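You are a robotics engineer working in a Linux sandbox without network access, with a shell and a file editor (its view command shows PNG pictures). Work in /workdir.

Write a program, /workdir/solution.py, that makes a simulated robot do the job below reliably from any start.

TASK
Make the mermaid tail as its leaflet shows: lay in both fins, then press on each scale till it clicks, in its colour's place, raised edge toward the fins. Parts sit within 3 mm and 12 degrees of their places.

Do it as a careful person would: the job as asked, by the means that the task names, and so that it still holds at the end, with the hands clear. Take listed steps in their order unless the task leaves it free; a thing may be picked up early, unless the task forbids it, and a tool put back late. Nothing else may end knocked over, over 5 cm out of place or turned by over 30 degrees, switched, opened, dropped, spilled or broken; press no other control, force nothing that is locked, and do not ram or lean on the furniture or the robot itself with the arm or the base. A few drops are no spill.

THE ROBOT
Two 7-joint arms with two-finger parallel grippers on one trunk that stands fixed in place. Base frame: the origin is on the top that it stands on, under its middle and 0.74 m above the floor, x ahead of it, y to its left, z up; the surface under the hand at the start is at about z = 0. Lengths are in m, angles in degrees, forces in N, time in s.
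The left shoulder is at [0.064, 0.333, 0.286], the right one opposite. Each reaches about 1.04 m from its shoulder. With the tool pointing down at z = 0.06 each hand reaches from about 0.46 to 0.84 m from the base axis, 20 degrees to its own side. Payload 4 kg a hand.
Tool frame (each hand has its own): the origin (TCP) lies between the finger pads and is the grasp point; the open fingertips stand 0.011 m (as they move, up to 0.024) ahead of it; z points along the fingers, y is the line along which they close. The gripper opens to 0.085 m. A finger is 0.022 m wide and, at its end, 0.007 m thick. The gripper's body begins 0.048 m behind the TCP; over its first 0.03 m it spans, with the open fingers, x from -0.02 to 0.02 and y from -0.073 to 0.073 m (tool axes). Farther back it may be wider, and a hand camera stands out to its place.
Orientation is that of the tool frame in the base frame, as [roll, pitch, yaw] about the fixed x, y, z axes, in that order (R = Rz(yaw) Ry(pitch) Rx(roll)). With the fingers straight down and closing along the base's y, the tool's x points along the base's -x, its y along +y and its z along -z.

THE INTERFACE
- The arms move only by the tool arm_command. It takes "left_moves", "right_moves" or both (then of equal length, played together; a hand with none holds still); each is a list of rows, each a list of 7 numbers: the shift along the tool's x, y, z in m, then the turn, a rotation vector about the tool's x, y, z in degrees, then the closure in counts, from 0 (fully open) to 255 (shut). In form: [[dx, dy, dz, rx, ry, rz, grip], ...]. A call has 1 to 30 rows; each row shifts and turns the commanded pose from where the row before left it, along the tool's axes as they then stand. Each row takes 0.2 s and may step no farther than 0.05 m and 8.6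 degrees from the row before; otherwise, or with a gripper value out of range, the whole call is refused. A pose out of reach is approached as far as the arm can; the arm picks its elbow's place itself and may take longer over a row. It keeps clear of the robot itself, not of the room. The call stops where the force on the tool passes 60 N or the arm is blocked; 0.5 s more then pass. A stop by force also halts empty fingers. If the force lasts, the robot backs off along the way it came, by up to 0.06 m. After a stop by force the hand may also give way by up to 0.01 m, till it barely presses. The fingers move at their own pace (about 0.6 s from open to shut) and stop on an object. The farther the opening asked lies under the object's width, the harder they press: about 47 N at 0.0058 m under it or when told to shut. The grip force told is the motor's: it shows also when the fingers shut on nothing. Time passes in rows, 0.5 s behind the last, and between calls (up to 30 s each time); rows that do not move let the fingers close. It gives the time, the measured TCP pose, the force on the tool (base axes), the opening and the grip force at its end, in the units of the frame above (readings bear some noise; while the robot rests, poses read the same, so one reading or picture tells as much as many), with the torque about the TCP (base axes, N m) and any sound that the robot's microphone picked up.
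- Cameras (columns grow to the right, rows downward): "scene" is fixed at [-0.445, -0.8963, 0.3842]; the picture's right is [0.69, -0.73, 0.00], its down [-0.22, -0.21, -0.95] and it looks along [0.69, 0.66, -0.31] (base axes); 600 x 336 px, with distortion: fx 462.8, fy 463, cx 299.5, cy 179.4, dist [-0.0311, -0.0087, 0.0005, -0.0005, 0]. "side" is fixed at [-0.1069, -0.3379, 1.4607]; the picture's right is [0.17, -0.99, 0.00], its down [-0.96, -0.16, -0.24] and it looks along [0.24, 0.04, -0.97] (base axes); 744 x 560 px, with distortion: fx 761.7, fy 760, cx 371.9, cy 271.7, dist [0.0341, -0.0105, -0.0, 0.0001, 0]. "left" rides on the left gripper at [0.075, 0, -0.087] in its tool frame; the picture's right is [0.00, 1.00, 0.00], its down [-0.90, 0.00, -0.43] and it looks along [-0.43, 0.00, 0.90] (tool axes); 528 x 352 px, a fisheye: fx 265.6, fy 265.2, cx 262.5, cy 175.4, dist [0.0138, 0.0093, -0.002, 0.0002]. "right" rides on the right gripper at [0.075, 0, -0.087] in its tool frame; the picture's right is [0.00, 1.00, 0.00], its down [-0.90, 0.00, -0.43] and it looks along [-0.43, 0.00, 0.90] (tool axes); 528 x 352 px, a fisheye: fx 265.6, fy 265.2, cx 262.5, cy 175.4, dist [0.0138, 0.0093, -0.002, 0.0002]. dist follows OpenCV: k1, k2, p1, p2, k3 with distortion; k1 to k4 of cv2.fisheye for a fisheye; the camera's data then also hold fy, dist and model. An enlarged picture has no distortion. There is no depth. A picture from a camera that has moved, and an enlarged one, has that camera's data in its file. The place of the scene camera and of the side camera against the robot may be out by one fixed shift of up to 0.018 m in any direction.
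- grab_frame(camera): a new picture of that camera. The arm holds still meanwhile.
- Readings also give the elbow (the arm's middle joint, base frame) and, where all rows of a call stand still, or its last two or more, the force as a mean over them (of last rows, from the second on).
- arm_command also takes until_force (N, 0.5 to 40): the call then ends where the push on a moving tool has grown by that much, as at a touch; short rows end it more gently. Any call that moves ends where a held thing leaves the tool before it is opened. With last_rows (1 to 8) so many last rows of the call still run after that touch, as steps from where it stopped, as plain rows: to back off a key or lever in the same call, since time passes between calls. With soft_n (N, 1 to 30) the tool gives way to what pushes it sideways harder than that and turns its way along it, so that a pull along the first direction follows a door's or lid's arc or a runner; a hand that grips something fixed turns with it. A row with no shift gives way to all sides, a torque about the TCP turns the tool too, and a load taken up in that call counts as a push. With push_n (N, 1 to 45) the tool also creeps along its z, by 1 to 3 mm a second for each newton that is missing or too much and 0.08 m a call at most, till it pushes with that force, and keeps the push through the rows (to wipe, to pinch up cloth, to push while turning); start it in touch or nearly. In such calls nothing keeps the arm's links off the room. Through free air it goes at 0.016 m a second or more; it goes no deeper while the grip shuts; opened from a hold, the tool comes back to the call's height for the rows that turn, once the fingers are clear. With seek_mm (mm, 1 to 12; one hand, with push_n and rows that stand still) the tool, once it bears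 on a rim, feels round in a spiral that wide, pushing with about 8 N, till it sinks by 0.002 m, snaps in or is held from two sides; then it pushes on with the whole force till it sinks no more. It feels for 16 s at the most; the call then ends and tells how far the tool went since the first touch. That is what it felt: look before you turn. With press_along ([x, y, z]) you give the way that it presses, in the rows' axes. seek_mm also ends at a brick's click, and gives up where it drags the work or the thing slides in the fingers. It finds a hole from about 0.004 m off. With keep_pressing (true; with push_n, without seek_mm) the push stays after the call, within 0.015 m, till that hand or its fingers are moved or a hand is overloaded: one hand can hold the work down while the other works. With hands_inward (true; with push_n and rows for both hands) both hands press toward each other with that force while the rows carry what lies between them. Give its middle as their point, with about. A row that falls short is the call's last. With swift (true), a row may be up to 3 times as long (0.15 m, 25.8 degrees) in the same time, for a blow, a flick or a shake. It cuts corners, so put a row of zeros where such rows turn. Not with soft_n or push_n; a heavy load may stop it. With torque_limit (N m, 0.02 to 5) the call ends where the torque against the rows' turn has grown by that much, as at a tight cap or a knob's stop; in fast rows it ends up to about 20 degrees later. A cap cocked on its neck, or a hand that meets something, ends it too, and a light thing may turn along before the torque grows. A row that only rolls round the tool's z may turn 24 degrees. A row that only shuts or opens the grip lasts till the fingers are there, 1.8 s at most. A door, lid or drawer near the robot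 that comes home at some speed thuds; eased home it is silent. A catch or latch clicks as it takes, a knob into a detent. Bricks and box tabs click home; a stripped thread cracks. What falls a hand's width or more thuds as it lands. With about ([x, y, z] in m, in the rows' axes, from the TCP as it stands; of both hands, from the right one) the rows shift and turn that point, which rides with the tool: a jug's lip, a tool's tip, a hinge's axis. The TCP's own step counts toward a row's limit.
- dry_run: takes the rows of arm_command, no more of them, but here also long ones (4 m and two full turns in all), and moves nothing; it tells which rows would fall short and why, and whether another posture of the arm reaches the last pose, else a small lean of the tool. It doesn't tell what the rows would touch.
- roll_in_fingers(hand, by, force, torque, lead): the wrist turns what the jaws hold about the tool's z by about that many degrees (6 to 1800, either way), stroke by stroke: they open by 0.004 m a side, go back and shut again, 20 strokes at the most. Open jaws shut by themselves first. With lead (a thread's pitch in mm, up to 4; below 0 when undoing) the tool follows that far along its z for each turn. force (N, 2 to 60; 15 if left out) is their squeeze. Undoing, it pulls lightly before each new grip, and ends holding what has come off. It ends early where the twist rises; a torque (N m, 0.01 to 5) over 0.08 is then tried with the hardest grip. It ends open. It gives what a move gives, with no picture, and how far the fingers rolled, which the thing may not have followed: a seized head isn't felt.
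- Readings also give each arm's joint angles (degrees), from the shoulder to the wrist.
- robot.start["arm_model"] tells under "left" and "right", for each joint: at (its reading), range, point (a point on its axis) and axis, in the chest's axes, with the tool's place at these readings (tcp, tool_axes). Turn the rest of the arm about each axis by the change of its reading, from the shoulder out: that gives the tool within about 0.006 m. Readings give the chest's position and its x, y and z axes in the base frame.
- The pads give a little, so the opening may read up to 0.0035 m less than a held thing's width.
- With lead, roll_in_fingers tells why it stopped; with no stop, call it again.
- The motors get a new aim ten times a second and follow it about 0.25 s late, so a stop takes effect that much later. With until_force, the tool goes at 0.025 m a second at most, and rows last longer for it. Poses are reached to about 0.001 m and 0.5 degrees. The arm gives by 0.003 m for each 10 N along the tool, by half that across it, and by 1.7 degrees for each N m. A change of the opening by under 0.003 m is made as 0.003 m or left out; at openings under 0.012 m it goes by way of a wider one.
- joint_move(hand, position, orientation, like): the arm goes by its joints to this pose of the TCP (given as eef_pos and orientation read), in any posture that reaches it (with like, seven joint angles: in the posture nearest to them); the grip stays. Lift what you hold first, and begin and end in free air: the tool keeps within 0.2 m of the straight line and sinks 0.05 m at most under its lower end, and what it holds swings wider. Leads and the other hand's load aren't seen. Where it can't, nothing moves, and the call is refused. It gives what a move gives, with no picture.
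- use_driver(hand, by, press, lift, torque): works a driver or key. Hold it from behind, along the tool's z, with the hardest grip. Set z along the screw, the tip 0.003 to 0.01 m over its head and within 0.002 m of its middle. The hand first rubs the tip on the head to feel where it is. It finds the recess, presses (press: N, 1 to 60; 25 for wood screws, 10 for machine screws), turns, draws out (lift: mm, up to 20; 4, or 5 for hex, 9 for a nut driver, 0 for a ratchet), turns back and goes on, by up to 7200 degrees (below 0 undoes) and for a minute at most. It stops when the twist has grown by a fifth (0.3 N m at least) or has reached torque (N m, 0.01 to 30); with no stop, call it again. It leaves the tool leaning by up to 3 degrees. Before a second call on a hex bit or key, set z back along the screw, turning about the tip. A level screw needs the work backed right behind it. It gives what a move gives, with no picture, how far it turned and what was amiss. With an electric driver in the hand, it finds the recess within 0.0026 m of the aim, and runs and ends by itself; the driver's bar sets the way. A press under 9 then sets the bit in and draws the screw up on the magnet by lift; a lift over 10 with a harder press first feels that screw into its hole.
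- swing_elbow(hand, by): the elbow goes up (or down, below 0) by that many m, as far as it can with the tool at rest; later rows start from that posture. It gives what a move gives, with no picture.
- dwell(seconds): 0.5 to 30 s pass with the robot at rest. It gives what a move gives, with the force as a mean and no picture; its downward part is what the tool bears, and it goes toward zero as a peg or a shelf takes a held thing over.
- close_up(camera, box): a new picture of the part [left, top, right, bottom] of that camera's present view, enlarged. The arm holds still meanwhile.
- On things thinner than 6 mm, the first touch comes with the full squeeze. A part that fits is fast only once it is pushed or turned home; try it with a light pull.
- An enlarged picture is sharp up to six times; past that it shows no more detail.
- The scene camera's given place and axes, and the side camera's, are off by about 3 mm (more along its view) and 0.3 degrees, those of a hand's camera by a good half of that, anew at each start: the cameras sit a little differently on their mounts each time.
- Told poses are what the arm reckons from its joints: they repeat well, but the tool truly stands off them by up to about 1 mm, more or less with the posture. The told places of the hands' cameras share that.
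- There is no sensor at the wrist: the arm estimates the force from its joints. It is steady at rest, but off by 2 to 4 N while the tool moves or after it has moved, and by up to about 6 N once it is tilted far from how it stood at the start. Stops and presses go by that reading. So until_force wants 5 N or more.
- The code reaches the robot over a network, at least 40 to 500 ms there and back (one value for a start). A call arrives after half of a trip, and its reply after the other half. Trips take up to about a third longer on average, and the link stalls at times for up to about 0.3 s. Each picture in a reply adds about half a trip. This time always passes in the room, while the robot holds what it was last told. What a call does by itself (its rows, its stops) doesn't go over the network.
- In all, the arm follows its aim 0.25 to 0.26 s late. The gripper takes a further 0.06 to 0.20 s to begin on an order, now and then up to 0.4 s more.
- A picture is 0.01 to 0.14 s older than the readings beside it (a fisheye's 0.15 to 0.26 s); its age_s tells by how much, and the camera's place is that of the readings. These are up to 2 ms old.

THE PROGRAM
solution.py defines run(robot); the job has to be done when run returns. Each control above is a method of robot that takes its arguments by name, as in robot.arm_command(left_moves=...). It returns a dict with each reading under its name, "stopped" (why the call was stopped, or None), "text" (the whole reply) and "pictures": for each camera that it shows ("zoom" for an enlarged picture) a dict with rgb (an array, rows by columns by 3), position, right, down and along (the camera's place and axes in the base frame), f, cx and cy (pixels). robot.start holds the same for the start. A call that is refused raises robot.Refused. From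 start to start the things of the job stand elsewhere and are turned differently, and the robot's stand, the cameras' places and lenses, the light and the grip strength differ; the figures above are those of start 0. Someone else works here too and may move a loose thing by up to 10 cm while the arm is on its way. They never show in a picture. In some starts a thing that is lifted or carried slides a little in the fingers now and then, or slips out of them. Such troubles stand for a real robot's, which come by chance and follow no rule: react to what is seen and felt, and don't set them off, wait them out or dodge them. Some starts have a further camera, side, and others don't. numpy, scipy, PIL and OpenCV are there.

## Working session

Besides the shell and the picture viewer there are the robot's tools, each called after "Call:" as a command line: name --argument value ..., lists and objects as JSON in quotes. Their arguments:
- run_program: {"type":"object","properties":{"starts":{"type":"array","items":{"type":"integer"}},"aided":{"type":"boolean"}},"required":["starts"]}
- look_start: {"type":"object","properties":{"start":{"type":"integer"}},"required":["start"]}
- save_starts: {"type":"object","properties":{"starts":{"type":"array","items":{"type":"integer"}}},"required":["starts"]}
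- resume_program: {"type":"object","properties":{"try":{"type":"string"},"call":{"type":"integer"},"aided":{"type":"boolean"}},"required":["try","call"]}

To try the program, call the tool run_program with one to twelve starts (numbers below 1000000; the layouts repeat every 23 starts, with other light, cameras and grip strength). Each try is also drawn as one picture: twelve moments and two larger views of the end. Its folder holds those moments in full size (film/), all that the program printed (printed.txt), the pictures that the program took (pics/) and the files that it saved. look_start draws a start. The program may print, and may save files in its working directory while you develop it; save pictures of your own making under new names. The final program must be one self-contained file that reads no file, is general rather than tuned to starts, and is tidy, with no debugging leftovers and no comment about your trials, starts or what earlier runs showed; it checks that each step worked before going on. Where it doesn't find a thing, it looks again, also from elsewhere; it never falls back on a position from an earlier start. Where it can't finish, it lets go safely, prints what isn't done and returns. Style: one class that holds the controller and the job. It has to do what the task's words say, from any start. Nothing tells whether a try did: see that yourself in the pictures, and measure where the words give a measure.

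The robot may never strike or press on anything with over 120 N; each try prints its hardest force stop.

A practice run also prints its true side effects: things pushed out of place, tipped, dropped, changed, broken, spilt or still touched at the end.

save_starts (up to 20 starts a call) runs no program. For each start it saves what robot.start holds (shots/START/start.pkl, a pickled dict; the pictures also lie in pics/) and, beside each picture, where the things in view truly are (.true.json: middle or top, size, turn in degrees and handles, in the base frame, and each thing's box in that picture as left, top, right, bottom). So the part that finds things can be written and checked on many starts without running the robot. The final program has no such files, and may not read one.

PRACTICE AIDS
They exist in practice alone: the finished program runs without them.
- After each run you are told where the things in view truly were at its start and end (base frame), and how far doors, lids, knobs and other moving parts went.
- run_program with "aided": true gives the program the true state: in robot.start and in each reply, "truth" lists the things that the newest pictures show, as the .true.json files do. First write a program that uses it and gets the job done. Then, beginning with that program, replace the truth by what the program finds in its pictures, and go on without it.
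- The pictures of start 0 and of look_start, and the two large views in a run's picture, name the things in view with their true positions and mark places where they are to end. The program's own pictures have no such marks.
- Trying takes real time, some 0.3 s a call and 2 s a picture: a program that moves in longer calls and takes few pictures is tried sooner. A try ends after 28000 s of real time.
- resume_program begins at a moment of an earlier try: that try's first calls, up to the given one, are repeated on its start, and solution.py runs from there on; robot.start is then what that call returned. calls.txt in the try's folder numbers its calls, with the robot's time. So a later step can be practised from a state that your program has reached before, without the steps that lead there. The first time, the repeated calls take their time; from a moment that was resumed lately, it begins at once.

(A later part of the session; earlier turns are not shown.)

```bash
cd /workdir && cat src/5_job.py
```

```text
# -------------------------------------------------------------------------------------- The job

OPEN = 0.085
ROOM = 0.01  # how much wider than a part the fingers open
LEAST_GAP = 0.0015
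RELAY_COST = 400
STRAY = ("pink", "purple", "pale", "other")


class MermaidTail:
    """Drives both arms, keeps track of what lies where, and fills the form's places in turn."""

    def __init__(self, robot):
        self.robot, self.state = robot, robot.start
        chest = np.array(self.state["chest position"])
        self.arms = {hand: arm_geometry(self.state["arm_model"][hand], chest) for hand in HANDS}
        self.lens = {hand: self.state["pictures"][hand] for hand in HANDS}
        self.mount = {}
        for hand, lens in self.lens.items():
            axes = Rotation.from_matrix(np.c_[lens["right"], lens["down"], lens["along"]]).as_matrix()
            self.mount[hand] = inv(self.tool(hand)) @ pose(axes, lens["position"])
        self.aim = {hand: self.tool(hand) for hand in HANDS}
        self.opening = dict.fromkeys(HANDS, OPEN)
        self.grey, self.parked, self.clicked = {}, set(), False
        self.form, self.boards, self.leaflet = None, [], shift(0.5)
        self.stray = np.zeros(CELLS.shape[:2], int)  # 1 + index into STRAY where something unexplained shows
        self.loose, self.laid, self.held = [], [], None
        self.mishaps, self.rested = [], []  # hands and tool poses of failed attempts; points where parts were set aside
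        self.top = np.zeros(CELLS.shape[:2], bool)
        self.workspace = None  # the outline of the area in which things were found to lie

    # ------------------------------------------------------------------------------ Moving

    def tool(self, hand):
        axes = Rotation.from_euler("xyz", self.state[hand + "_orientation"], degrees=True).as_matrix()
        return pose(axes, self.state[hand + "_eef_pos"])

    def joints(self, hand):
        return np.array(self.state[hand + "_joint angles"])

    def call(self, control, **arguments):
        """Runs a control and listens for a click. Tells whether it ran to its end."""
        self.state = control(**arguments)
        sounds = [line for line in self.state["text"].splitlines() if line.startswith("heard")]
        self.clicked |= any("snap" in line or "click" in line for line in sounds)
        return not self.state["stopped"]

    def move(self, hand, *legs, **options):
        """Moves straight through the legs, each a pose and a row length. Tells whether it got to the end."""
        closure = round(np.clip((0.0852 - self.opening[hand]) / 0.000334, 0, 255))
        rows = []
        for goal, step in legs:
            change = inv(self.aim[hand]) @ goal
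            spin = Rotation.from_matrix(change[:3, :3]).as_rotvec()
            count = int(max(length(origin(change)) / step, np.degrees(length(spin)) / 6)) + 1
            for axes in Rotation.from_rotvec(np.outer(np.arange(count) / count, spin)).as_matrix():
                rows.append(np.r_[origin(change) @ axes / count, np.degrees(spin / count)].tolist() + [closure])
            self.aim[hand] = goal
        for first in range(0, len(rows), 30):
            if not self.call(self.robot.arm_command, **{hand + "_moves": rows[first:first + 30]}, **options):
                self.aim[hand] = self.tool(hand)
                return False
        return True

    def set_opening(self, hand, width):
        if width != self.opening[hand]:
            self.opening[hand] = width
            self.move(hand, (self.aim[hand], 1))

    def back_off(self, hand, lift=0.0):
        """Lifts the hand straight up by so much, then draws it back along the fingers."""
        start = self.aim[hand]
        return self.move(hand, (shift(z=lift) @ start, 0.005), (backed_off(start), 0.015))

    def landmarks(self, hand):
        """The tall obstacles for a hand."""
        other = HANDS[hand == "left"]
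        return np.r_[POLE, placed_balls(self.leaflet, LEAFLET.solid), arm_balls(self.arms[other], self.joints(other)),
                     arm_balls(self.arms[hand], self.joints(hand))[:12]]

    def route(self, hand, goal, refused):
        """Postures that lead to the goal clear of everything and by none of the refused legs; None if there are none.

        Where the direct way is barred, the arm swings toward the front or draws in, at either end.
        """
        arm, start = self.arms[hand], self.joints(hand)
        drawn_in = postures(arm, shift(arm.shoulder[0] + 0.33, arm.shoulder[1], 0.24) @ DOWN)[0]

        def detours(joints):
            swung = joints[0] - np.clip(joints[0], -25, 25)
            return [[], [np.r_[joints[0], drawn_in[1:6], joints[6]]], [np.r_[swung, joints[1:]]],
                    [np.r_[swung, drawn_in[1:6], joints[6]]]]

        obstacles = self.landmarks(hand)
        for stops in sorted((first + last + [goal] for first in detours(start) for last in detours(goal)), key=len):
            legs = np.array(list(zip([start] + stops, stops)))
            if any((np.abs(legs - leg).max((1, 2)) < 8).any() for leg in refused):
                continue
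            tools = forward(arm, np.concatenate([np.linspace(a, b, int(np.abs(b - a).max() / 4) + 2) for a, b in legs]))[2]
            gaps, heights = clearance(tools, self.opening[hand], obstacles), tools[:, 2, 3]
            if (gaps.min() > min(0.03 if self.held else 0.02, *(0.8 * gaps[[0, -1]]))
                    and heights.min() > min(TRAVEL_HEIGHT, heights[0]) - 0.012):
                return stops
        return None

    def travel(self, hand, goal):
        """Goes by the joints to a posture, by other routes where the robot refuses. Tells whether it got there."""
        self.parked.discard(hand)
        refused = []
        while len(refused) < 4 and (stops := self.route(hand, goal, refused)):
            for joints in stops:
                T = forward(self.arms[hand], joints)[2]
                orientation = Rotation.from_matrix(T[:3, :3]).as_euler("xyz", degrees=True)
                try:
                    arrived = self.call(self.robot.joint_move, hand=hand, position=origin(T).tolist(),
                                        orientation=orientation.tolist(), like=joints.tolist())
                except self.robot.Refused:
                    refused.append(np.array([self.joints(hand), joints]))
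                    break
                self.aim[hand] = T if arrived else self.tool(hand)
                if not arrived or joints is goal:
                    return arrived
        if self.aim[hand][2, 3] < 0.18:  # the next way is more easily found from higher up
            self.move(hand, (shift(z=0.04) @ self.aim[hand], 0.02))
        return False

    def park(self, hand):
        """Takes a hand out of the way, high up and to its own side."""
        arm = self.arms[hand]
        for bearing in (65, 50, 80):
            T = shift(*arm.shoulder[:2]) @ turn("z", bearing * np.sign(arm.shoulder[1])) @ shift(0.38, 0, 0.33) @ DOWN
            if hand in self.parked or self.travel(hand, np.r_[postures(arm, T)[0, :6], self.joints(hand)[6]]):
                self.parked.add(hand)
                return

    def make_way_for(self, hand):
        self.park(HANDS[hand == "left"])

    # ----------------------------------------------------------------------------- Looking

    def snap(self, hand, point, radius):
        """An enlarged picture of what lies within the radius of a point, with the robot masked out."""
        self.call(self.robot.dwell, seconds=0.5)
        lens, tool = self.lens[hand], self.tool(hand)
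        camera = tool @ self.mount[hand]
        ahead = place(inv(camera), point)[0]
        size, half = np.array(lens["rgb"].shape[1::-1]), lens["f"] * min(np.arctan(radius / length(ahead)), 0.62)
        middle = [lens["cx"], lens["cy"]] + unit(ahead[:2]) * lens["f"] * np.radians(angle_between(ahead, UP))
        middle = np.clip(middle, half, size - half)
        picture = self.robot.close_up(camera=hand, box=np.r_[middle - half, middle + half].tolist())["pictures"]["zoom"]
        view = Record(rgb=picture["rgb"], f=picture["f"], centre=np.array([picture["cx"], picture["cy"]]), hand=hand,
                      tool=tool, camera=camera, distance=length(ahead), hidden=np.zeros(picture["rgb"].shape[:2], np.uint8))
        for corners in box_corners(hand_boxes(self.state[hand + "_width"])[:4]):
            for side in (1, -1):
                hide(view, place(tool, corners * [1, side, 1]), 3)
        ring = place(turn("z", np.arange(0, 360, 30)), np.array([[1.0, 0, 0]]))[:, 0] @ camera[:3, :3].T
        arms = [arm_balls(self.arms[name], self.joints(name))[:30 if name == hand else None] for name in HANDS]
        for *centre, reach in np.concatenate([POLE, *arms]):
            hide(view, centre + ring * reach * 1.1)
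        if hand in self.grey:
            classify(view, self.grey[hand])
        return view

    def look(self, hand, point, distance, radius, slant=25, away_from=(), across=()):
        """Takes the camera to a clear view of a point, and the picture; None if there is no such view.

        It is best `slant` off the vertical, from another side than the places in `away_from`, with the
        picture's rows square to the directions in `across`.
        """
        self.make_way_for(hand)
        arm, obstacles = self.arms[hand], self.landmarks(hand)
        around, off = every(np.arange(0, 360, 30), [0, 12, 25, 38])
        eyes = shift(*point) @ turn("z", around) @ turn("y", off) @ shift(z=distance)
        sight = place(eyes, np.outer(np.linspace(-0.9, 0, 10), distance * UP))
        free = (length(sight[:, :, None] - obstacles[:, :3]) - obstacles[:, 3]).min((1, 2))
        cost = 3 * np.abs(off - slant) + 4000 * np.maximum(0.035 - free, 0)
        for other in away_from:
            cost += 4 * np.maximum(48 - angle_between(origin(eyes) - point, other - point), 0)
        cameras = eyes[:, None] @ turn("z", np.arange(0, 360, 30)) @ DOWN @ turn("x", -12 if radius < 0.15 else -5)
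        cost = cost[:, None] + sum(70 * np.abs(cameras[..., :3, 0] @ direction) for direction in across)
        tools = cameras @ inv(self.mount[hand])
        joints = postures(arm, tools)
        cost = cost[..., None] + strain(arm, joints) + 0.15 * np.nan_to_num(np.abs(joints - self.joints(hand)).max(-1))
        refusals = 0
        for i in zip(*np.unravel_index(np.argsort(cost, None)[:min(np.isfinite(cost).sum(), 600)], cost.shape)):
            if tools[i[:2]][2, 3] > TRAVEL_HEIGHT and clearance(tools[i[:2]], OPEN, obstacles) > 0.03:
                if self.travel(hand, joints[i]):
                    return self.snap(hand, point, radius)
                refusals += 1
                if refusals > 5:
                    break
        return None

    @staticmethod
    def hand_near(point):
        return HANDS[int(point[1] < 0)]

    def survey(self, x):
        """Pictures of the whole table from above, taken along a line this far ahead."""
        views = []
        for hand in sorted(HANDS, key=lambda name: name in self.parked):
            self.set_opening(hand, OPEN)
            spots = [np.array([x, y * np.sign(self.arms[hand].shoulder[1]), 0]) for y in (0.1, 0.32, 0.54, 0.74)]
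            taken = [(self.look(hand, spot, 0.43, 1, slant=0, across=[np.array([0, 1, 0])]), spot) for spot in spots]
            taken = [(view, spot) for view, spot in taken if view]
            if not taken:
                raise RuntimeError(f"the {hand} hand cannot get above the table")
            if hand not in self.grey:
                self.grey[hand] = table_grey(taken[:2])
                for view, _ in taken:
                    classify(view, self.grey[hand])
            views += [view for view, _ in taken]
        return views

    def find_fixtures(self, views):
        """Finds the leaflet, the table's top, the boards and the form. Tells whether the form was there."""
        leaflet = locate_leaflet(views)
        if leaflet is not None:
            self.leaflet = leaflet
            for view in views:
                hide(view, place(leaflet, LEAFLET.hull), 5)
        self.top |= table_top(views)
        wood, self.boards = from_above(views, "wood") * self.top, []
        while (board := locate(BOARD, "wood", views, wood, range(0, 90, 4))) is not None:
            self.boards.append(board)
            wood[apart(CELLS, origin(board)) < 0.12] = 0
        return self.find_form(views)

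    def find_form(self, views):
        teal = from_above(views, "teal")
        if self.laid:
            teal += sum(from_above(views, colour) for colour in STRAY[:3])
        form = locate(FORM, "teal", views, teal, range(0, 360, 4))
        if form is not None:
            self.form = form
        return form is not None

    def calibrate_cameras(self):
        """Finds each hand camera's true mount from four views of the form."""
        for hand in sorted(HANDS, key=lambda name: name in self.parked):
            for _ in range(3):
                views = []
                for distance in (0.33, 0.26, 0.33, 0.26):
                    view = self.look(hand, origin(self.form), distance, 0.2, away_from=[origin(v.camera) for v in views],
                                     across=[v.camera[:3, 0] for v in views[-1:]])
                    views += [view] if view else []
                if len(views) > 1 and (result := calibrate(views, self.form, self.mount[hand])):
                    self.form, self.mount[hand] = result
                    break
                self.find_form(views[-2:] or self.survey(0.33))

    def goal(self, spot):
        """The pose of a part that is in its place."""
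        return self.form @ spot.foot @ SHAPES[spot.kind].rest

    def laid_parts(self):
        return [Record(kind=spot.kind, pose=self.goal(spot)) for spot in self.laid]

    def chart(self, views, centre, radius):
        """Notes the coloured patches within the radius that no known part explains."""
        for view in views:
            hide(view, place(self.leaflet, LEAFLET.hull), 5)
            margin = int(0.004 * view.f / view.distance)
            for part in self.loose + self.laid_parts():
                for colour in {COLOURS[part.kind], "pale"}:
                    paint(view, view.likely[colour], hull_points(SHAPES[part.kind], part.pose), 0, margin)
        likely = np.array([np.full(self.stray.shape, 0.45)] + [from_above(views, colour) for colour in STRAY])
        cells = np.isfinite(shows(views, "table", CELLS)).any(0) & (apart(CELLS, centre) < radius)
        self.stray[cells] = (likely.argmax(0) * (self.top & (CELLS[..., 0] < self.leaflet[0, 3] + 0.13)))[cells]

    def take_stock(self, views, centre, radius):
        """Brings the list of loose parts up to date within the radius."""
        for view in views:
            hide(view, place(self.leaflet, LEAFLET.hull), 3)
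        near = [part for part in self.loose if apart(origin(part.pose), centre) < radius + 0.02]
        found = find_parts(views, centre, radius, near, self.laid_parts())
< truncated lines 277-514 >
...f self.held and self.state[self.held.hand + "_width"] < self.held.width - 0.007:
            self.held = None
        return self.held is not None

    def pick(self, plan):
        """Looks at the part once more from above and takes it. Tells whether it is in the fingers."""
        hand, part = plan.hand, plan.part
        centre, planned = origin(part.pose), part.pose @ plan.grasp
        self.make_way_for(hand)
        self.set_opening(hand, plan.width + ROOM)
        first = self.look(hand, centre, 0.25, 0.1, away_from=[origin(backed_off(planned) @ self.mount[hand])])
        if not first or not self.travel(hand, plan.joints):
            self.mishaps.append((hand, planned))
            return False
        self.take_stock([self.snap(hand, centre, 0.085), first], centre, 0.06)
        part = next((other for other in self.loose if same_place(other, part)), None)
        if part is None:
            self.mishaps.append((hand, planned))
            if self.missing():
                self.search_near(hand, centre)
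            return False
        tool = part.pose @ plan.grasp
        if (angle_between(tool[:3, :3].T, planned[:3, :3].T).max() > 10
                or self.gap(tool, plan.width, self.obstacles(hand, centre, part)) < plan.least_gap - 0.001):
            return False
        self.move(hand, (tool @ shift(z=-0.025), 0.02))
        self.move(hand, (tool, 0.002), until_force=8)
        if length(origin(self.tool(hand)) - origin(tool)) < 0.003:
            self.set_opening(hand, plan.width - 0.012)
            if abs(self.state[hand + "_width"] - plan.width) < 0.003:
                plan.grasp = plan.first_grasp = plan.grasp @ shift(z=(inv(tool) @ self.tool(hand))[2, 3])
                self.held, plan.part = plan, part
                self.forget(part)
                self.back_off(hand, 0.012)
                return True
            self.set_opening(hand, plan.width + ROOM)
        self.mishaps.append((hand, tool))
        self.back_off(hand)
        self.check_on(hand, centre)
        return False

    def measure_hold(self):
        """Corrects the grasp to how the part really sits in the fingers, if that can be made out."""
        held, kind, tip = self.held, self.held.part.kind, fingertip(self.held.width)
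        expected = self.tool(held.hand) @ inv(held.grasp)
        facing = unit(origin(held.grasp @ self.mount[held.hand]))[2]
        if abs(facing) < 0.35:  # the camera sees it edge on
            return
        view = self.snap(held.hand, origin(expected), length(SHAPES[kind].outline).max() + 0.012)
        if kind == "white":  # in the hand's shadow, white looks like the table
            view.likely["pale"] = np.maximum(view.likely["pale"], view.likely["white"] + 0.7 * view.likely["table"])
        # A part turns about the closing line; the pads mostly square up a fin's sides and a scale's straight end.
        lengthwise = abs(held.grasp[0, 1]) > 0.99
        tight = [1e-6, 0.1, 0.03] if kind == "fin" else [0.1, 1e-6, 1e-6] if lengthwise else [0.05, 0.1, 0.05]
        z, pitch = every([0, 0.002], [0, -6, 6])
        rocked = expected @ shift(z=z) @ turn("y", pitch)
        x, z, lean = every([0, -0.006, 0.006], [0, 0.004], [0, -20, 20, -40, 40])
        slid = view.tool @ shift(x, 0, z + tip) @ turn("y", lean) @ shift(z=-tip) @ inv(held.grasp)
        for poses, turns, enough in ((rocked[:1], tight, 0.88), (rocked, [0.1] * 3, 0.65), (slid, [0.1] * 3, 0.7)):
            poses, scores = judge(kind, poses, [view], [0.004, 0.003, 0.002, 0.001, 0.001], [0.003] * 3 + turns)
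            if scores[0] > enough:
                # One picture tells the distance poorly, so only a clear drop is believed.
                normal, ray = expected[:3, 2] * np.sign(facing), origin(view.camera) - origin(poses[0])
                rise = (origin(poses[0]) - origin(expected)) @ normal
                doubt = rise if rise > -0.004 else -0.001
                held.grasp = inv(shift(*(-ray * doubt / (ray @ normal))) @ poses[0]) @ view.tool
                return

    def follow_form(self, view, reaches=(0.003, 0.002, 0.0015), spread=0.0005):
        """Refines the form's pose in a view. Tells whether the view showed it where it was thought to be."""
        view = Record(**{**vars(view), "hidden": view.hidden.copy()})
        held = [Record(kind=self.held.part.kind, pose=view.tool @ inv(self.held.grasp))] if self.held else []
        for part in self.laid_parts() + self.loose + held:
            hide(view, hull_points(SHAPES[part.kind], part.pose), 3)
        result = fit(FORM, self.form[None], [view], "teal", reaches, [spread, spread, 1e-5, 1e-5, 1e-5, 8 * spread])
        if result.support[0] > 0.6:
            self.form = result.poses[0]
        return result.support[0] > 0.6

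    def refind_form(self, hand):
        """Finds the form anew in a picture of all of it."""
        if view := self.look(hand, origin(self.form), 0.42, 1, slant=0):
            self.find_form([view])
            self.follow_form(view, (0.008, 0.005, 0.003, 0.003), 0.005)

    def hover(self, goal):
        """Carries the part above a pose. Tells whether it is there and still held."""
        held = self.held
        cost, joints = approaches(self.arms[held.hand], (goal @ held.grasp)[None])
        arrived = np.isfinite(cost[0]) and self.travel(held.hand, joints[0])
        self.call(self.robot.dwell, seconds=0.5)
        return self.holding() and arrived

    def lower(self, goal):
        """Brings the part straight down to a pose. Gives how far above it the part stopped."""
        hand = self.held.hand
        tool = goal @ self.held.grasp
        if self.aim[hand][2, 3] > tool[2, 3] + 0.02:
            self.move(hand, (shift(z=0.018) @ tool, 0.015), (shift(z=0.009) @ tool, 0.004), until_force=8)
        else:
            self.move(hand, (shift(z=0.004) @ self.aim[hand], 0.004), (shift(z=0.009) @ tool, 0.004))
        if self.holding():
            self.move(hand, (shift(z=-0.001) @ tool, 0.001), until_force=7)
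        return self.tool(hand)[2, 3] - tool[2, 3]

    def seat(self, goal):
        """Lowers the part at the goal, then at spots around it, until it sinks in. Tells whether it did."""
        held, shape = self.held, SHAPES[self.held.part.kind]
        around = place(turn("z", [90, 270, 0, 180, 45, 225, 135, 315]), np.array([[0.0017, 0, 0]]))[:, 0]
        for offset in [np.zeros(3), *(around @ self.form[:3, :3].T)]:
            for tolerance in (0.0012, 0.002):
                height = self.lower(shift(*offset[:2]) @ goal)
                if not self.holding() or height > shape.perched + 0.003:
                    return False
                if height < shape.seated + tolerance:
                    return True
                if height > shape.perched - 0.0008:
                    break
                offset = origin(self.tool(held.hand)) - origin(goal @ held.grasp)  # the way in has guided it there
        return False

    def let_go(self, goal):
        """Opens the fingers, draws back and looks how the part lies."""
        held, self.held = self.held, None
        self.set_opening(held.hand, held.width + ROOM)
        self.back_off(held.hand)
        self.loose.append(Record(kind=held.part.kind, pose=goal, score=0))
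        on_form = self.on_form(origin(goal))
        view = self.snap(held.hand, origin(goal), 1 if on_form else 0.1)
        if on_form and not self.follow_form(view):
            self.refind_form(held.hand)
        self.check_on(held.hand, origin(goal), 0.04 if on_form else 0.065, view)

    def put_in(self, spot):
        """Sets the held part into its place. Tells whether it was left there."""
        held = self.held
        self.clicked = False
        for attempt in range(3):
            if attempt:
                self.refind_form(held.hand)
            if not self.hover(self.goal(spot)):
                return False
            if not self.follow_form(self.snap(held.hand, origin(self.goal(spot)), 1)):
                continue
            self.measure_hold()
            goal = self.goal(spot)
            tool = goal @ held.grasp
            if (angle_between(tool[:3, 2], self.tool(held.hand)[:3, 2]) > 15
                    or self.gap(tool, held.width, self.obstacles(held.hand, origin(goal))) < -0.001):
                return False
            if self.seat(goal):
                self.let_go(goal)
                return True
            self.back_off(held.hand, 0.01)
            if not self.holding():
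                break
        return False

    def set_aside(self):
        """Stands the held part on a free spot of the table, or else back where it was. Tells whether it was left there."""
        held = self.held
        rests = self.resting_places(SHAPES[held.part.kind], held.placing)
        for attempt in range(5):
            if attempt < 4 and (rest := self.choose_rest(held.hand, held.grasp, held.width, rests, held.part)):
                goal = rest.pose
            else:
                goal, held.grasp = held.part.pose, held.first_grasp
            if self.hover(goal):
                self.measure_hold()
                self.lower(goal)
                if self.holding():
                    self.rested.append(origin(goal))
                    self.let_go(goal)
                    return True
                self.back_off(held.hand)
            if not self.holding():
                return False
            rests.cost[apart(origin(rests.spots), origin(goal)) < 0.01] = np.inf
        raise RuntimeError("there is no place to put a part down")

    def deliver(self, plan, spot):
        """Takes the picked part to its place or else to a free spot, and looks for it if it is lost on the way."""
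        if plan.direct and self.holding():
            if self.put_in(spot):
                return
            if self.holding():
                self.mishaps.append((plan.hand, self.goal(spot) @ plan.first_grasp))
        if not (self.holding() and self.set_aside()):
            self.search_near(plan.hand, origin(self.tool(plan.hand)))

    def press(self, spot):
        """Presses a scale that sits on its peg with the shut fingertips. Tells whether it clicked."""
        closing, lean = every([0, 90, 180, 270], [0, -12, 12, -25, 25])
        top = self.form @ spot.foot @ pose(SCALE.rest[:3, :3], 0.017 * UP)
        tools = top @ turn("z", closing - 90) @ DOWN @ turn("y", lean) @ shift(0.011 * np.sign(lean), 0, -fingertip(0))
        options = []
        for hand in HANDS:
            cost, joints = approaches(self.arms[hand], tools)
            cost = cost + 8 * np.abs(lean) + 10 * (closing % 180 > 0) + 25 * (hand in self.parked)
            obstacles = self.obstacles(hand, origin(top), self.part_in(spot))
            options += [(cost[i] + 0.05 * np.abs(joints[i] - self.joints(hand)).max(), hand, tools[i], joints[i])
                        for i in np.flatnonzero(np.isfinite(cost)) if clearance(tools[i], 0, obstacles) > 0.001]
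        for _, hand, tool, joints in sorted(options, key=lambda option: option[0])[:4]:
            self.make_way_for(hand)
            if self.travel(hand, joints):
                self.set_opening(hand, 0)
                self.move(hand, (shift(z=0.008) @ tool, 0.02))
                idle = self.state[hand + "_ft_force"][2]
                for _ in range(12):
                    force = self.state[hand + "_ft_force"][2] - idle
                    deeper = shift(z=-np.clip((53 - force) / 4000, 0.001, 0.006)) @ self.aim[hand]
                    if self.clicked or force > 51 or not self.move(hand, (deeper, 0.002)):
                        break
                self.move(hand, (shift(z=0.012) @ tool, 0.006), (backed_off(tool), 0.02))
                return self.clicked
        return False

    # ---------------------------------------------------------------------------- The work

    def part_in(self, spot):
        """The loose part that lies properly in a place, if any."""
        for part in self.loose:
            off = inv(self.form @ spot.foot) @ foot_of(part)
            if (part.kind == spot.kind and length(off[:2, 3]) < 0.0025 and abs(heading(off)) < 8
                    and off[2, 3] < (0.003 if spot.kind == "fin" else 0.0045)
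                    and angle_between(off[:3, 2], UP) < (4 if spot.kind == "fin" else 9)):
                return part
        return None

    def fill(self, spot):
        """Works on one place until its part is in."""
        searches, presses = iter((0.28, 0.4, 0.33)), 0
        for _ in range(25):
            if presses < 2 and (part := self.part_in(spot)):
                if spot.kind == "fin" or self.clicked or self.press(spot):
                    self.forget(part)
                    self.laid.append(spot)
                    self.clicked = False
                    return
                presses += 1
                self.check_on(self.hand_near(origin(part.pose)), origin(part.pose))
                continue
            presses = 0
            if plan := self.next_move(spot):
                if self.pick(plan):
                    self.deliver(plan, spot)
            elif x := next(searches, None):
                self.search_everywhere(x)
                self.explore()
            else:
                break
        raise RuntimeError(f"the {spot.name} could not be put in")

    def check_fins(self):
        """The fins only lie in their rings: looks at each again, and lays it anew if it has left its place."""
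        for spot in FORM.places[:2]:
            goal = self.goal(spot)
            self.laid = [done for done in self.laid if done is not spot]
            self.loose.append(Record(kind=spot.kind, pose=goal, score=0))
            self.check_on(self.hand_near(origin(goal)), origin(goal), 0.04)
            self.fill(spot)

    def work(self):
        if not any(self.search_everywhere(x) for x in (0.33, 0.27, 0.4)):
            raise RuntimeError("the form is not in sight")
        self.calibrate_cameras()
        self.explore()
        things = [placed_balls(self.form, FORM.solid), *(placed_balls(board, BOARD.solid) for board in self.boards),
                  *map(solid_of, self.loose)]
        self.workspace = cv2.convexHull(np.concatenate(things)[:, :2].astype(np.float32))
        for spots in (FORM.places[:2], FORM.places[2:]):
            for spot in spots:
                self.fill(spot)
            self.check_fins()

    def run(self):
        try:
            self.work()
        except (RuntimeError, self.robot.Refused) as reason:
            print(f"Stopped: {reason}. Not done:", ", ".join(spot.name for spot in self.empty_places()))
        if self.holding():
            hand = self.held.hand
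            self.move(hand, (shift(z=-self.aim[hand][2, 3]) @ self.aim[hand], 0.005), until_force=7)
            self.set_opening(hand, self.held.width + ROOM)
            self.back_off(hand)
        for hand in HANDS:
            self.park(hand)


def run(robot):
    MermaidTail(robot).run()
```

```bash
cd /workdir && sed -n 270,520p src/5_job.py
```

```text
    def take_stock(self, views, centre, radius):
        """Brings the list of loose parts up to date within the radius."""
        for view in views:
            hide(view, place(self.leaflet, LEAFLET.hull), 3)
        near = [part for part in self.loose if apart(origin(part.pose), centre) < radius + 0.02]
        found = find_parts(views, centre, radius, near, self.laid_parts())
        for part in near:
            colour = shows(views, COLOURS[part.kind], place(part.pose, inner_points(SHAPES[part.kind]))[None])
            in_sight = np.isfinite(colour).mean()
            if in_sight > (0.4 if mean_seen(colour, None) < 0.3 else 0.9) or apart(origin(part.pose), centre) < 0.03:
                self.forget(part)
        self.loose = [part for part in self.loose if not any(same_place(part, new, 0.018) for new in found)]
        for part in found:
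            self.loose.append(self.settled(part))
            for point in solid_of(part)[::8]:
                self.stray[apart(CELLS, point) < 0.012] = 0
        self.chart(views, centre, radius + 0.03)

    def forget(self, part):
        self.loose = [other for other in self.loose if other is not part]

    def on_form(self, point):
        return apart(placed_balls(self.form, FORM.solid), point).min() < 0.004

    def settled(self, part):
        """The part, set exactly level and down if it is seen to stand on the table, a board or the form."""
        rest, wobble = (SHAPES[part.kind].rest, 4.5) if part.pose[2, 2] > 0 else (SCALE.overturned, 7)
        foot = part.pose @ inv(rest)
        on_board = any(apart(placed_balls(board, BOARD.solid), origin(foot)).min() < 0.004 for board in self.boards)
        height = FORM.top if self.on_form(origin(foot)) else BOARD.top if on_board else 0
        if abs(foot[2, 3] - height) < 0.003 and angle_between(foot[:3, 2], UP) < wobble:
            part.pose = shift(*origin(part.pose)[:2], height) @ turn("z", heading(foot)) @ rest
        return part

    def inspect(self, hand, point, radius=0.07, first=None):
        """Takes stock around a point from two sides; a view at hand serves as the first if it is steep enough."""
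        if first is None or angle_between(origin(first.camera) - point, UP) > 55:
            first = self.look(hand, point, 0.25, radius + 0.035)
        second = first and self.look(hand, point, 0.25, radius + 0.035, away_from=[origin(first.camera)])
        if second:
            self.take_stock([first, second], point, radius)

    def empty_places(self):
        return [spot for spot in FORM.places if not any(spot is done for done in self.laid)]

    def missing(self):
        """How many parts are not accounted for."""
        kinds = [spot.kind for spot in self.empty_places()]
        return sum(max(kinds.count(kind) - sum(part.kind == kind for part in self.loose), 0) for kind in SHAPES)

    def explore(self):
        """Inspects the unexplained patches: all plain ones, and faint ones while parts are missing."""
        visited = np.zeros(self.stray.shape, bool)
        for least in (0.75, 0.35):
            for hand in sorted(HANDS, key=lambda name: name in self.parked):
                side = CELLS[..., 1] * self.arms[hand].shoulder[1] >= 0
                while least > 0.5 or self.missing():
                    coloured = (self.stray > 0) & (self.stray < len(STRAY))
                    cover = cv2.GaussianBlur(coloured.astype(np.float32), (0, 0), 2) * (side & ~visited)
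                    peaks = (cover > least) & (cover == ndimage.maximum_filter(cover, 9))
                    if not peaks.any():
                        break
                    point = CELLS[peaks][apart(CELLS[peaks], origin(self.tool(hand))).argmin()] + 0.003 * UP
                    self.set_opening(hand, OPEN)
                    self.inspect(hand, point)
                    visited |= apart(CELLS, point) < 0.03

    def search_near(self, hand, point):
        """Looks for a part that is no longer where it was."""
        self.set_opening(hand, OPEN)
        point = point * [1, 1, 0]
        view = self.look(hand, point, 0.38, 1, slant=0)
        other = view and self.look(hand, point, 0.38, 1, slant=12, across=[view.camera[:3, 0]])
        if other:
            self.chart([view, other], point, 0.25)
            self.explore()

    def check_on(self, hand, point, radius=0.07, first=None):
        """Inspects the parts around a point, and searches farther if one has gone from there."""
        missing = self.missing()
        self.inspect(hand, point, radius, first)
        if self.missing() > missing:
            self.search_near(hand, point)

    def search_everywhere(self, x):
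        views = self.survey(x)
        if not self.find_fixtures(views):
            return False
        self.loose = []
        self.chart(views, np.zeros(3), 2)
        return True

    # ---------------------------------------------------------------------------- Planning

    def clutter(self, without=None):
        """Everything low on the table, as balls."""
        parts = [solid_of(part) for part in self.loose + self.laid_parts() if part is not without]
        patches = ndimage.binary_opening(self.stray > 0, np.ones((3, 3)))
        heights = np.where(self.stray[patches] == len(STRAY), 0.035, 0.02)
        return np.concatenate([placed_balls(self.form, FORM.solid), balls(np.c_[CELLS[patches][:, :2], heights], CELL),
                               *(placed_balls(board, BOARD.solid) for board in self.boards), *parts])

    def obstacles(self, hand, point, without=None):
        """What a hand that comes down at a point may meet; the other arm will be parked, its upper arm upright."""
        low = self.clutter(without)
        posts = [balls(np.linspace(arm.shoulder * [1, 1, 0], arm.shoulder + 0.25 * (name != hand) * UP, 20), ARM_RADIUS)
                 for name, arm in self.arms.items()]
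        tall = np.concatenate([POLE, placed_balls(self.leaflet, LEAFLET.solid), *posts]) + [0, 0, 0, 0.003]
        return np.r_[low[apart(low, point) < 0.06], low[apart(low, point) < 0.15][::7], tall[apart(tall, point) < 0.35]]

    @staticmethod
    def gap(tool, width, obstacles):
        """The least gap to the obstacles while the hand comes down, grips a part of this width and leaves."""
        gap = clearance(tool, width + ROOM, obstacles)
        if gap > 0:
            way = np.array([shift(z=0.015) @ tool, tool @ shift(z=-0.03), backed_off(tool)])
            gap = min(gap, clearance(tool, width, obstacles), *clearance(way, width + ROOM, obstacles))
        return gap

    def tightness(self, tool, width, obstacles, least_gap=LEAST_GAP):
        gap = self.gap(tool, width, obstacles)
        return 25000 * max(0.005 - gap, 0) if gap > least_gap else np.inf

    def placing_costs(self, spot, without=None):
        """For each hand, the cost of putting a part into its place with each grasp; the least tried come first."""
        grasps, goal = SHAPES[spot.kind].grasps, self.goal(spot)
        tools, costs, failures = goal @ grasps.tools, [], []
        for hand in HANDS:
            obstacles = self.obstacles(hand, origin(goal), without)
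            cost = np.where(grasps.direct, approaches(self.arms[hand], tools)[0], np.inf)
            for i in np.flatnonzero(np.isfinite(cost)):
                cost[i] += self.tightness(tools[i], grasps.width[i], obstacles)
            failed = [angle_between(tools[:, :3, 0], tool[:3, 0]) < 30 for name, tool in self.mishaps
                      if name == hand and apart(origin(tool), origin(goal)) < 0.025]
            costs.append(cost)
            failures.append(sum(failed, np.zeros(len(tools))))
        fewest = np.min(failures, where=np.isfinite(costs), initial=len(self.mishaps))
        return {hand: cost + 250 * (count - fewest) for hand, cost, count in zip(HANDS, costs, failures)}

    def resting_places(self, shape, onward):
        """Free spots on the table for a part, and the cost of taking it on from each with the `onward` costs."""
        clutter = np.r_[self.clutter()[::3], self.landmarks("left"), self.landmarks("right")]
        clutter = clutter[clutter[:, 2] < 0.12].astype(np.float32)
        points = np.array([point for point in CELLS[::5, ::5].reshape(-1, 3)
                           if cv2.pointPolygonTest(self.workspace, tuple(point[:2]), True) > -0.01])
        free = np.array([(apart(clutter, point) - clutter[:, 3]).min() for point in points]) - length(shape.outline).max()
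        chosen = []
        for i in np.argsort(-free):
            if free[i] > 0.006 and len(chosen) < 50 and (apart(points[chosen], points[i]) > 0.045).all():
                chosen.append(i)
        i, yaw = every(np.array(chosen, int), np.arange(0, 360, 30))
        spots = shift(points[i, 0], points[i, 1]) @ turn("z", yaw)
        cost = np.full(len(spots), np.inf)
        for hand in HANDS:
            total = onward[hand] + shape.grasps.cost
            for k in np.argsort(total)[:min(np.isfinite(total).sum(), 6)]:
                cost = np.minimum(cost, total[k] + approaches(self.arms[hand], spots @ shape.rest @ shape.grasps.tools[k])[0])
        posts = np.array([POLE[0, :3], *(arm.shoulder for arm in self.arms.values())])
        cramped = np.maximum(0.2 - apart(points[i, None], posts).min(1), 0)
        tried = sum(apart(points[i], point) < 0.05 for point in self.rested)
        return Record(spots=spots, cost=cost + 5000 * np.maximum(0.035 - free[i], 0) + 2000 * cramped + 60 * tried)

    def choose_rest(self, hand, grasp, width, rests, part, budget=np.inf):
        """The best pose in which a hand can put a part down, held by this grasp, and its stance's cost; or None."""
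        for price, stance in SHAPES[part.kind].stances:
            tool = stance @ grasp
            if (price >= budget or angle_between(tool[:3, 2], -UP) > MOST_SLANT
                    or self.gap(tool, width, NOTHING) < LEAST_GAP):
                continue
            tools = rests.spots @ tool
            cost = rests.cost + approaches(self.arms[hand], tools)[0] + 100 * apart(origin(tools), origin(part.pose))
            for i in np.argsort(cost)[:min(np.isfinite(cost).sum(), 12)]:
                if self.gap(tools[i], width, self.obstacles(hand, origin(tools[i]), part)) > LEAST_GAP:
                    return Record(pose=rests.spots[i] @ stance, cost=price)
        return None

    def plan(self, parts, placing, direct, least_gap=LEAST_GAP):
        """The easiest way to take one of the parts, to its place if `direct` allows, else to a resting place."""
        options, obstacles, rests, best = [], {}, None, Record(cost=np.inf)
        for n, part in enumerate(parts):
            grasps = SHAPES[part.kind].grasps
            tools = part.pose @ grasps.tools
            for hand in HANDS:
                cost, joints = approaches(self.arms[hand], tools)
                bother = sum(50 + 100 * (failed == hand) + 200 * np.abs(tools[:, :3, 1] @ tool[:3, 1]) ** 4
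                             for failed, tool in self.mishaps if apart(origin(tool), origin(part.pose)) < 0.04)
                onward = np.minimum(placing[hand], RELAY_COST) if direct else RELAY_COST
                cost = cost + grasps.cost + bother + onward + 150 * (1 - part.score) + 25 * (hand in self.parked)
                options += [(cost[i], n, hand, i, joints[i]) for i in np.flatnonzero(np.isfinite(cost))]
        for cost, n, hand, i, joints in sorted(options, key=lambda option: option[0]):
            if cost >= best.cost:
                break
            part, shape = parts[n], SHAPES[parts[n].kind]
            grasp, width = shape.grasps.tools[i], shape.grasps.width[i]
            if (n, hand) not in obstacles:
                obstacles[n, hand] = self.obstacles(hand, origin(part.pose), part)
            cost += self.tightness(part.pose @ grasp, width, obstacles[n, hand], least_gap)
            straight = direct and placing[hand][i] < RELAY_COST
            if cost < best.cost and not straight:
                rests = rests or self.resting_places(shape, placing)
                rest = self.choose_rest(hand, grasp, width, rests, part, best.cost - cost)
                cost += rest.cost if rest else np.inf
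            if cost < best.cost:
                best = Record(cost=cost, part=part, hand=hand, grasp=grasp, width=width, joints=joints,
                              direct=straight, placing=placing, least_gap=least_gap)
        return best if np.isfinite(best.cost) else None

    def uncovered(self, parts):
        return [part for part in parts if not any(covers(other, part) for other in self.loose)]

    def around(self, point):
        """The loose parts near enough to a point to hinder the fingers there, nearest first."""
        gaps = [apart(solid_of(part), point).min() for part in self.loose]
        return [self.loose[i] for i in np.argsort(gaps) if gaps[i] < 0.05]

    def next_move(self, spot):
        """What to take next for a place: a part for it, or else one that is in the way."""
        goal = self.goal(spot)
        wanted = [part for part in self.loose if part.kind == spot.kind]
        hindering = [part for part in self.loose if covers(Record(kind=spot.kind, pose=shift(z=0.05) @ goal), part)]
        if len(hindering) == 1 and hindering[0].kind == spot.kind:
            if plan := self.plan(hindering, self.placing_costs(spot, hindering[0]), True):
                return plan
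        if not hindering:
            placing = self.placing_costs(spot)
            if plan := self.plan(self.uncovered(wanted), placing, True):
                return plan
            if not np.isfinite(list(placing.values())).any():
                hindering = self.around(origin(goal))
        covering = [other for other in self.loose if any(covers(other, part) for part in hindering or wanted)]
        nearby = [other for part in hindering or wanted for other in self.around(origin(part.pose)) if other is not part]
        in_the_way = self.uncovered(hindering + covering + nearby) + hindering + covering
        for least_gap, parts in ((LEAST_GAP, in_the_way), (0, (hindering or self.uncovered(wanted)) + in_the_way)):
            for part in parts:
                any_grasp = np.where(SHAPES[part.kind].grasps.direct, 0, np.inf)
                if plan := self.plan([part], dict.fromkeys(HANDS, any_grasp), False, least_gap):
                    return plan
        return None

    # ---------------------------------------------------------------------------- Handling

    def holding(self):
        """Whether the fingers still hold the part."""
        if self.held and self.state[self.held.hand + "_width"] < self.held.width - 0.007:
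            self.held = None
        return self.held is not None

    def pick(self, plan):
        """Looks at the part once more from above and takes it. Tells whether it is in the fingers."""
        hand, part = plan.hand, plan.part
```

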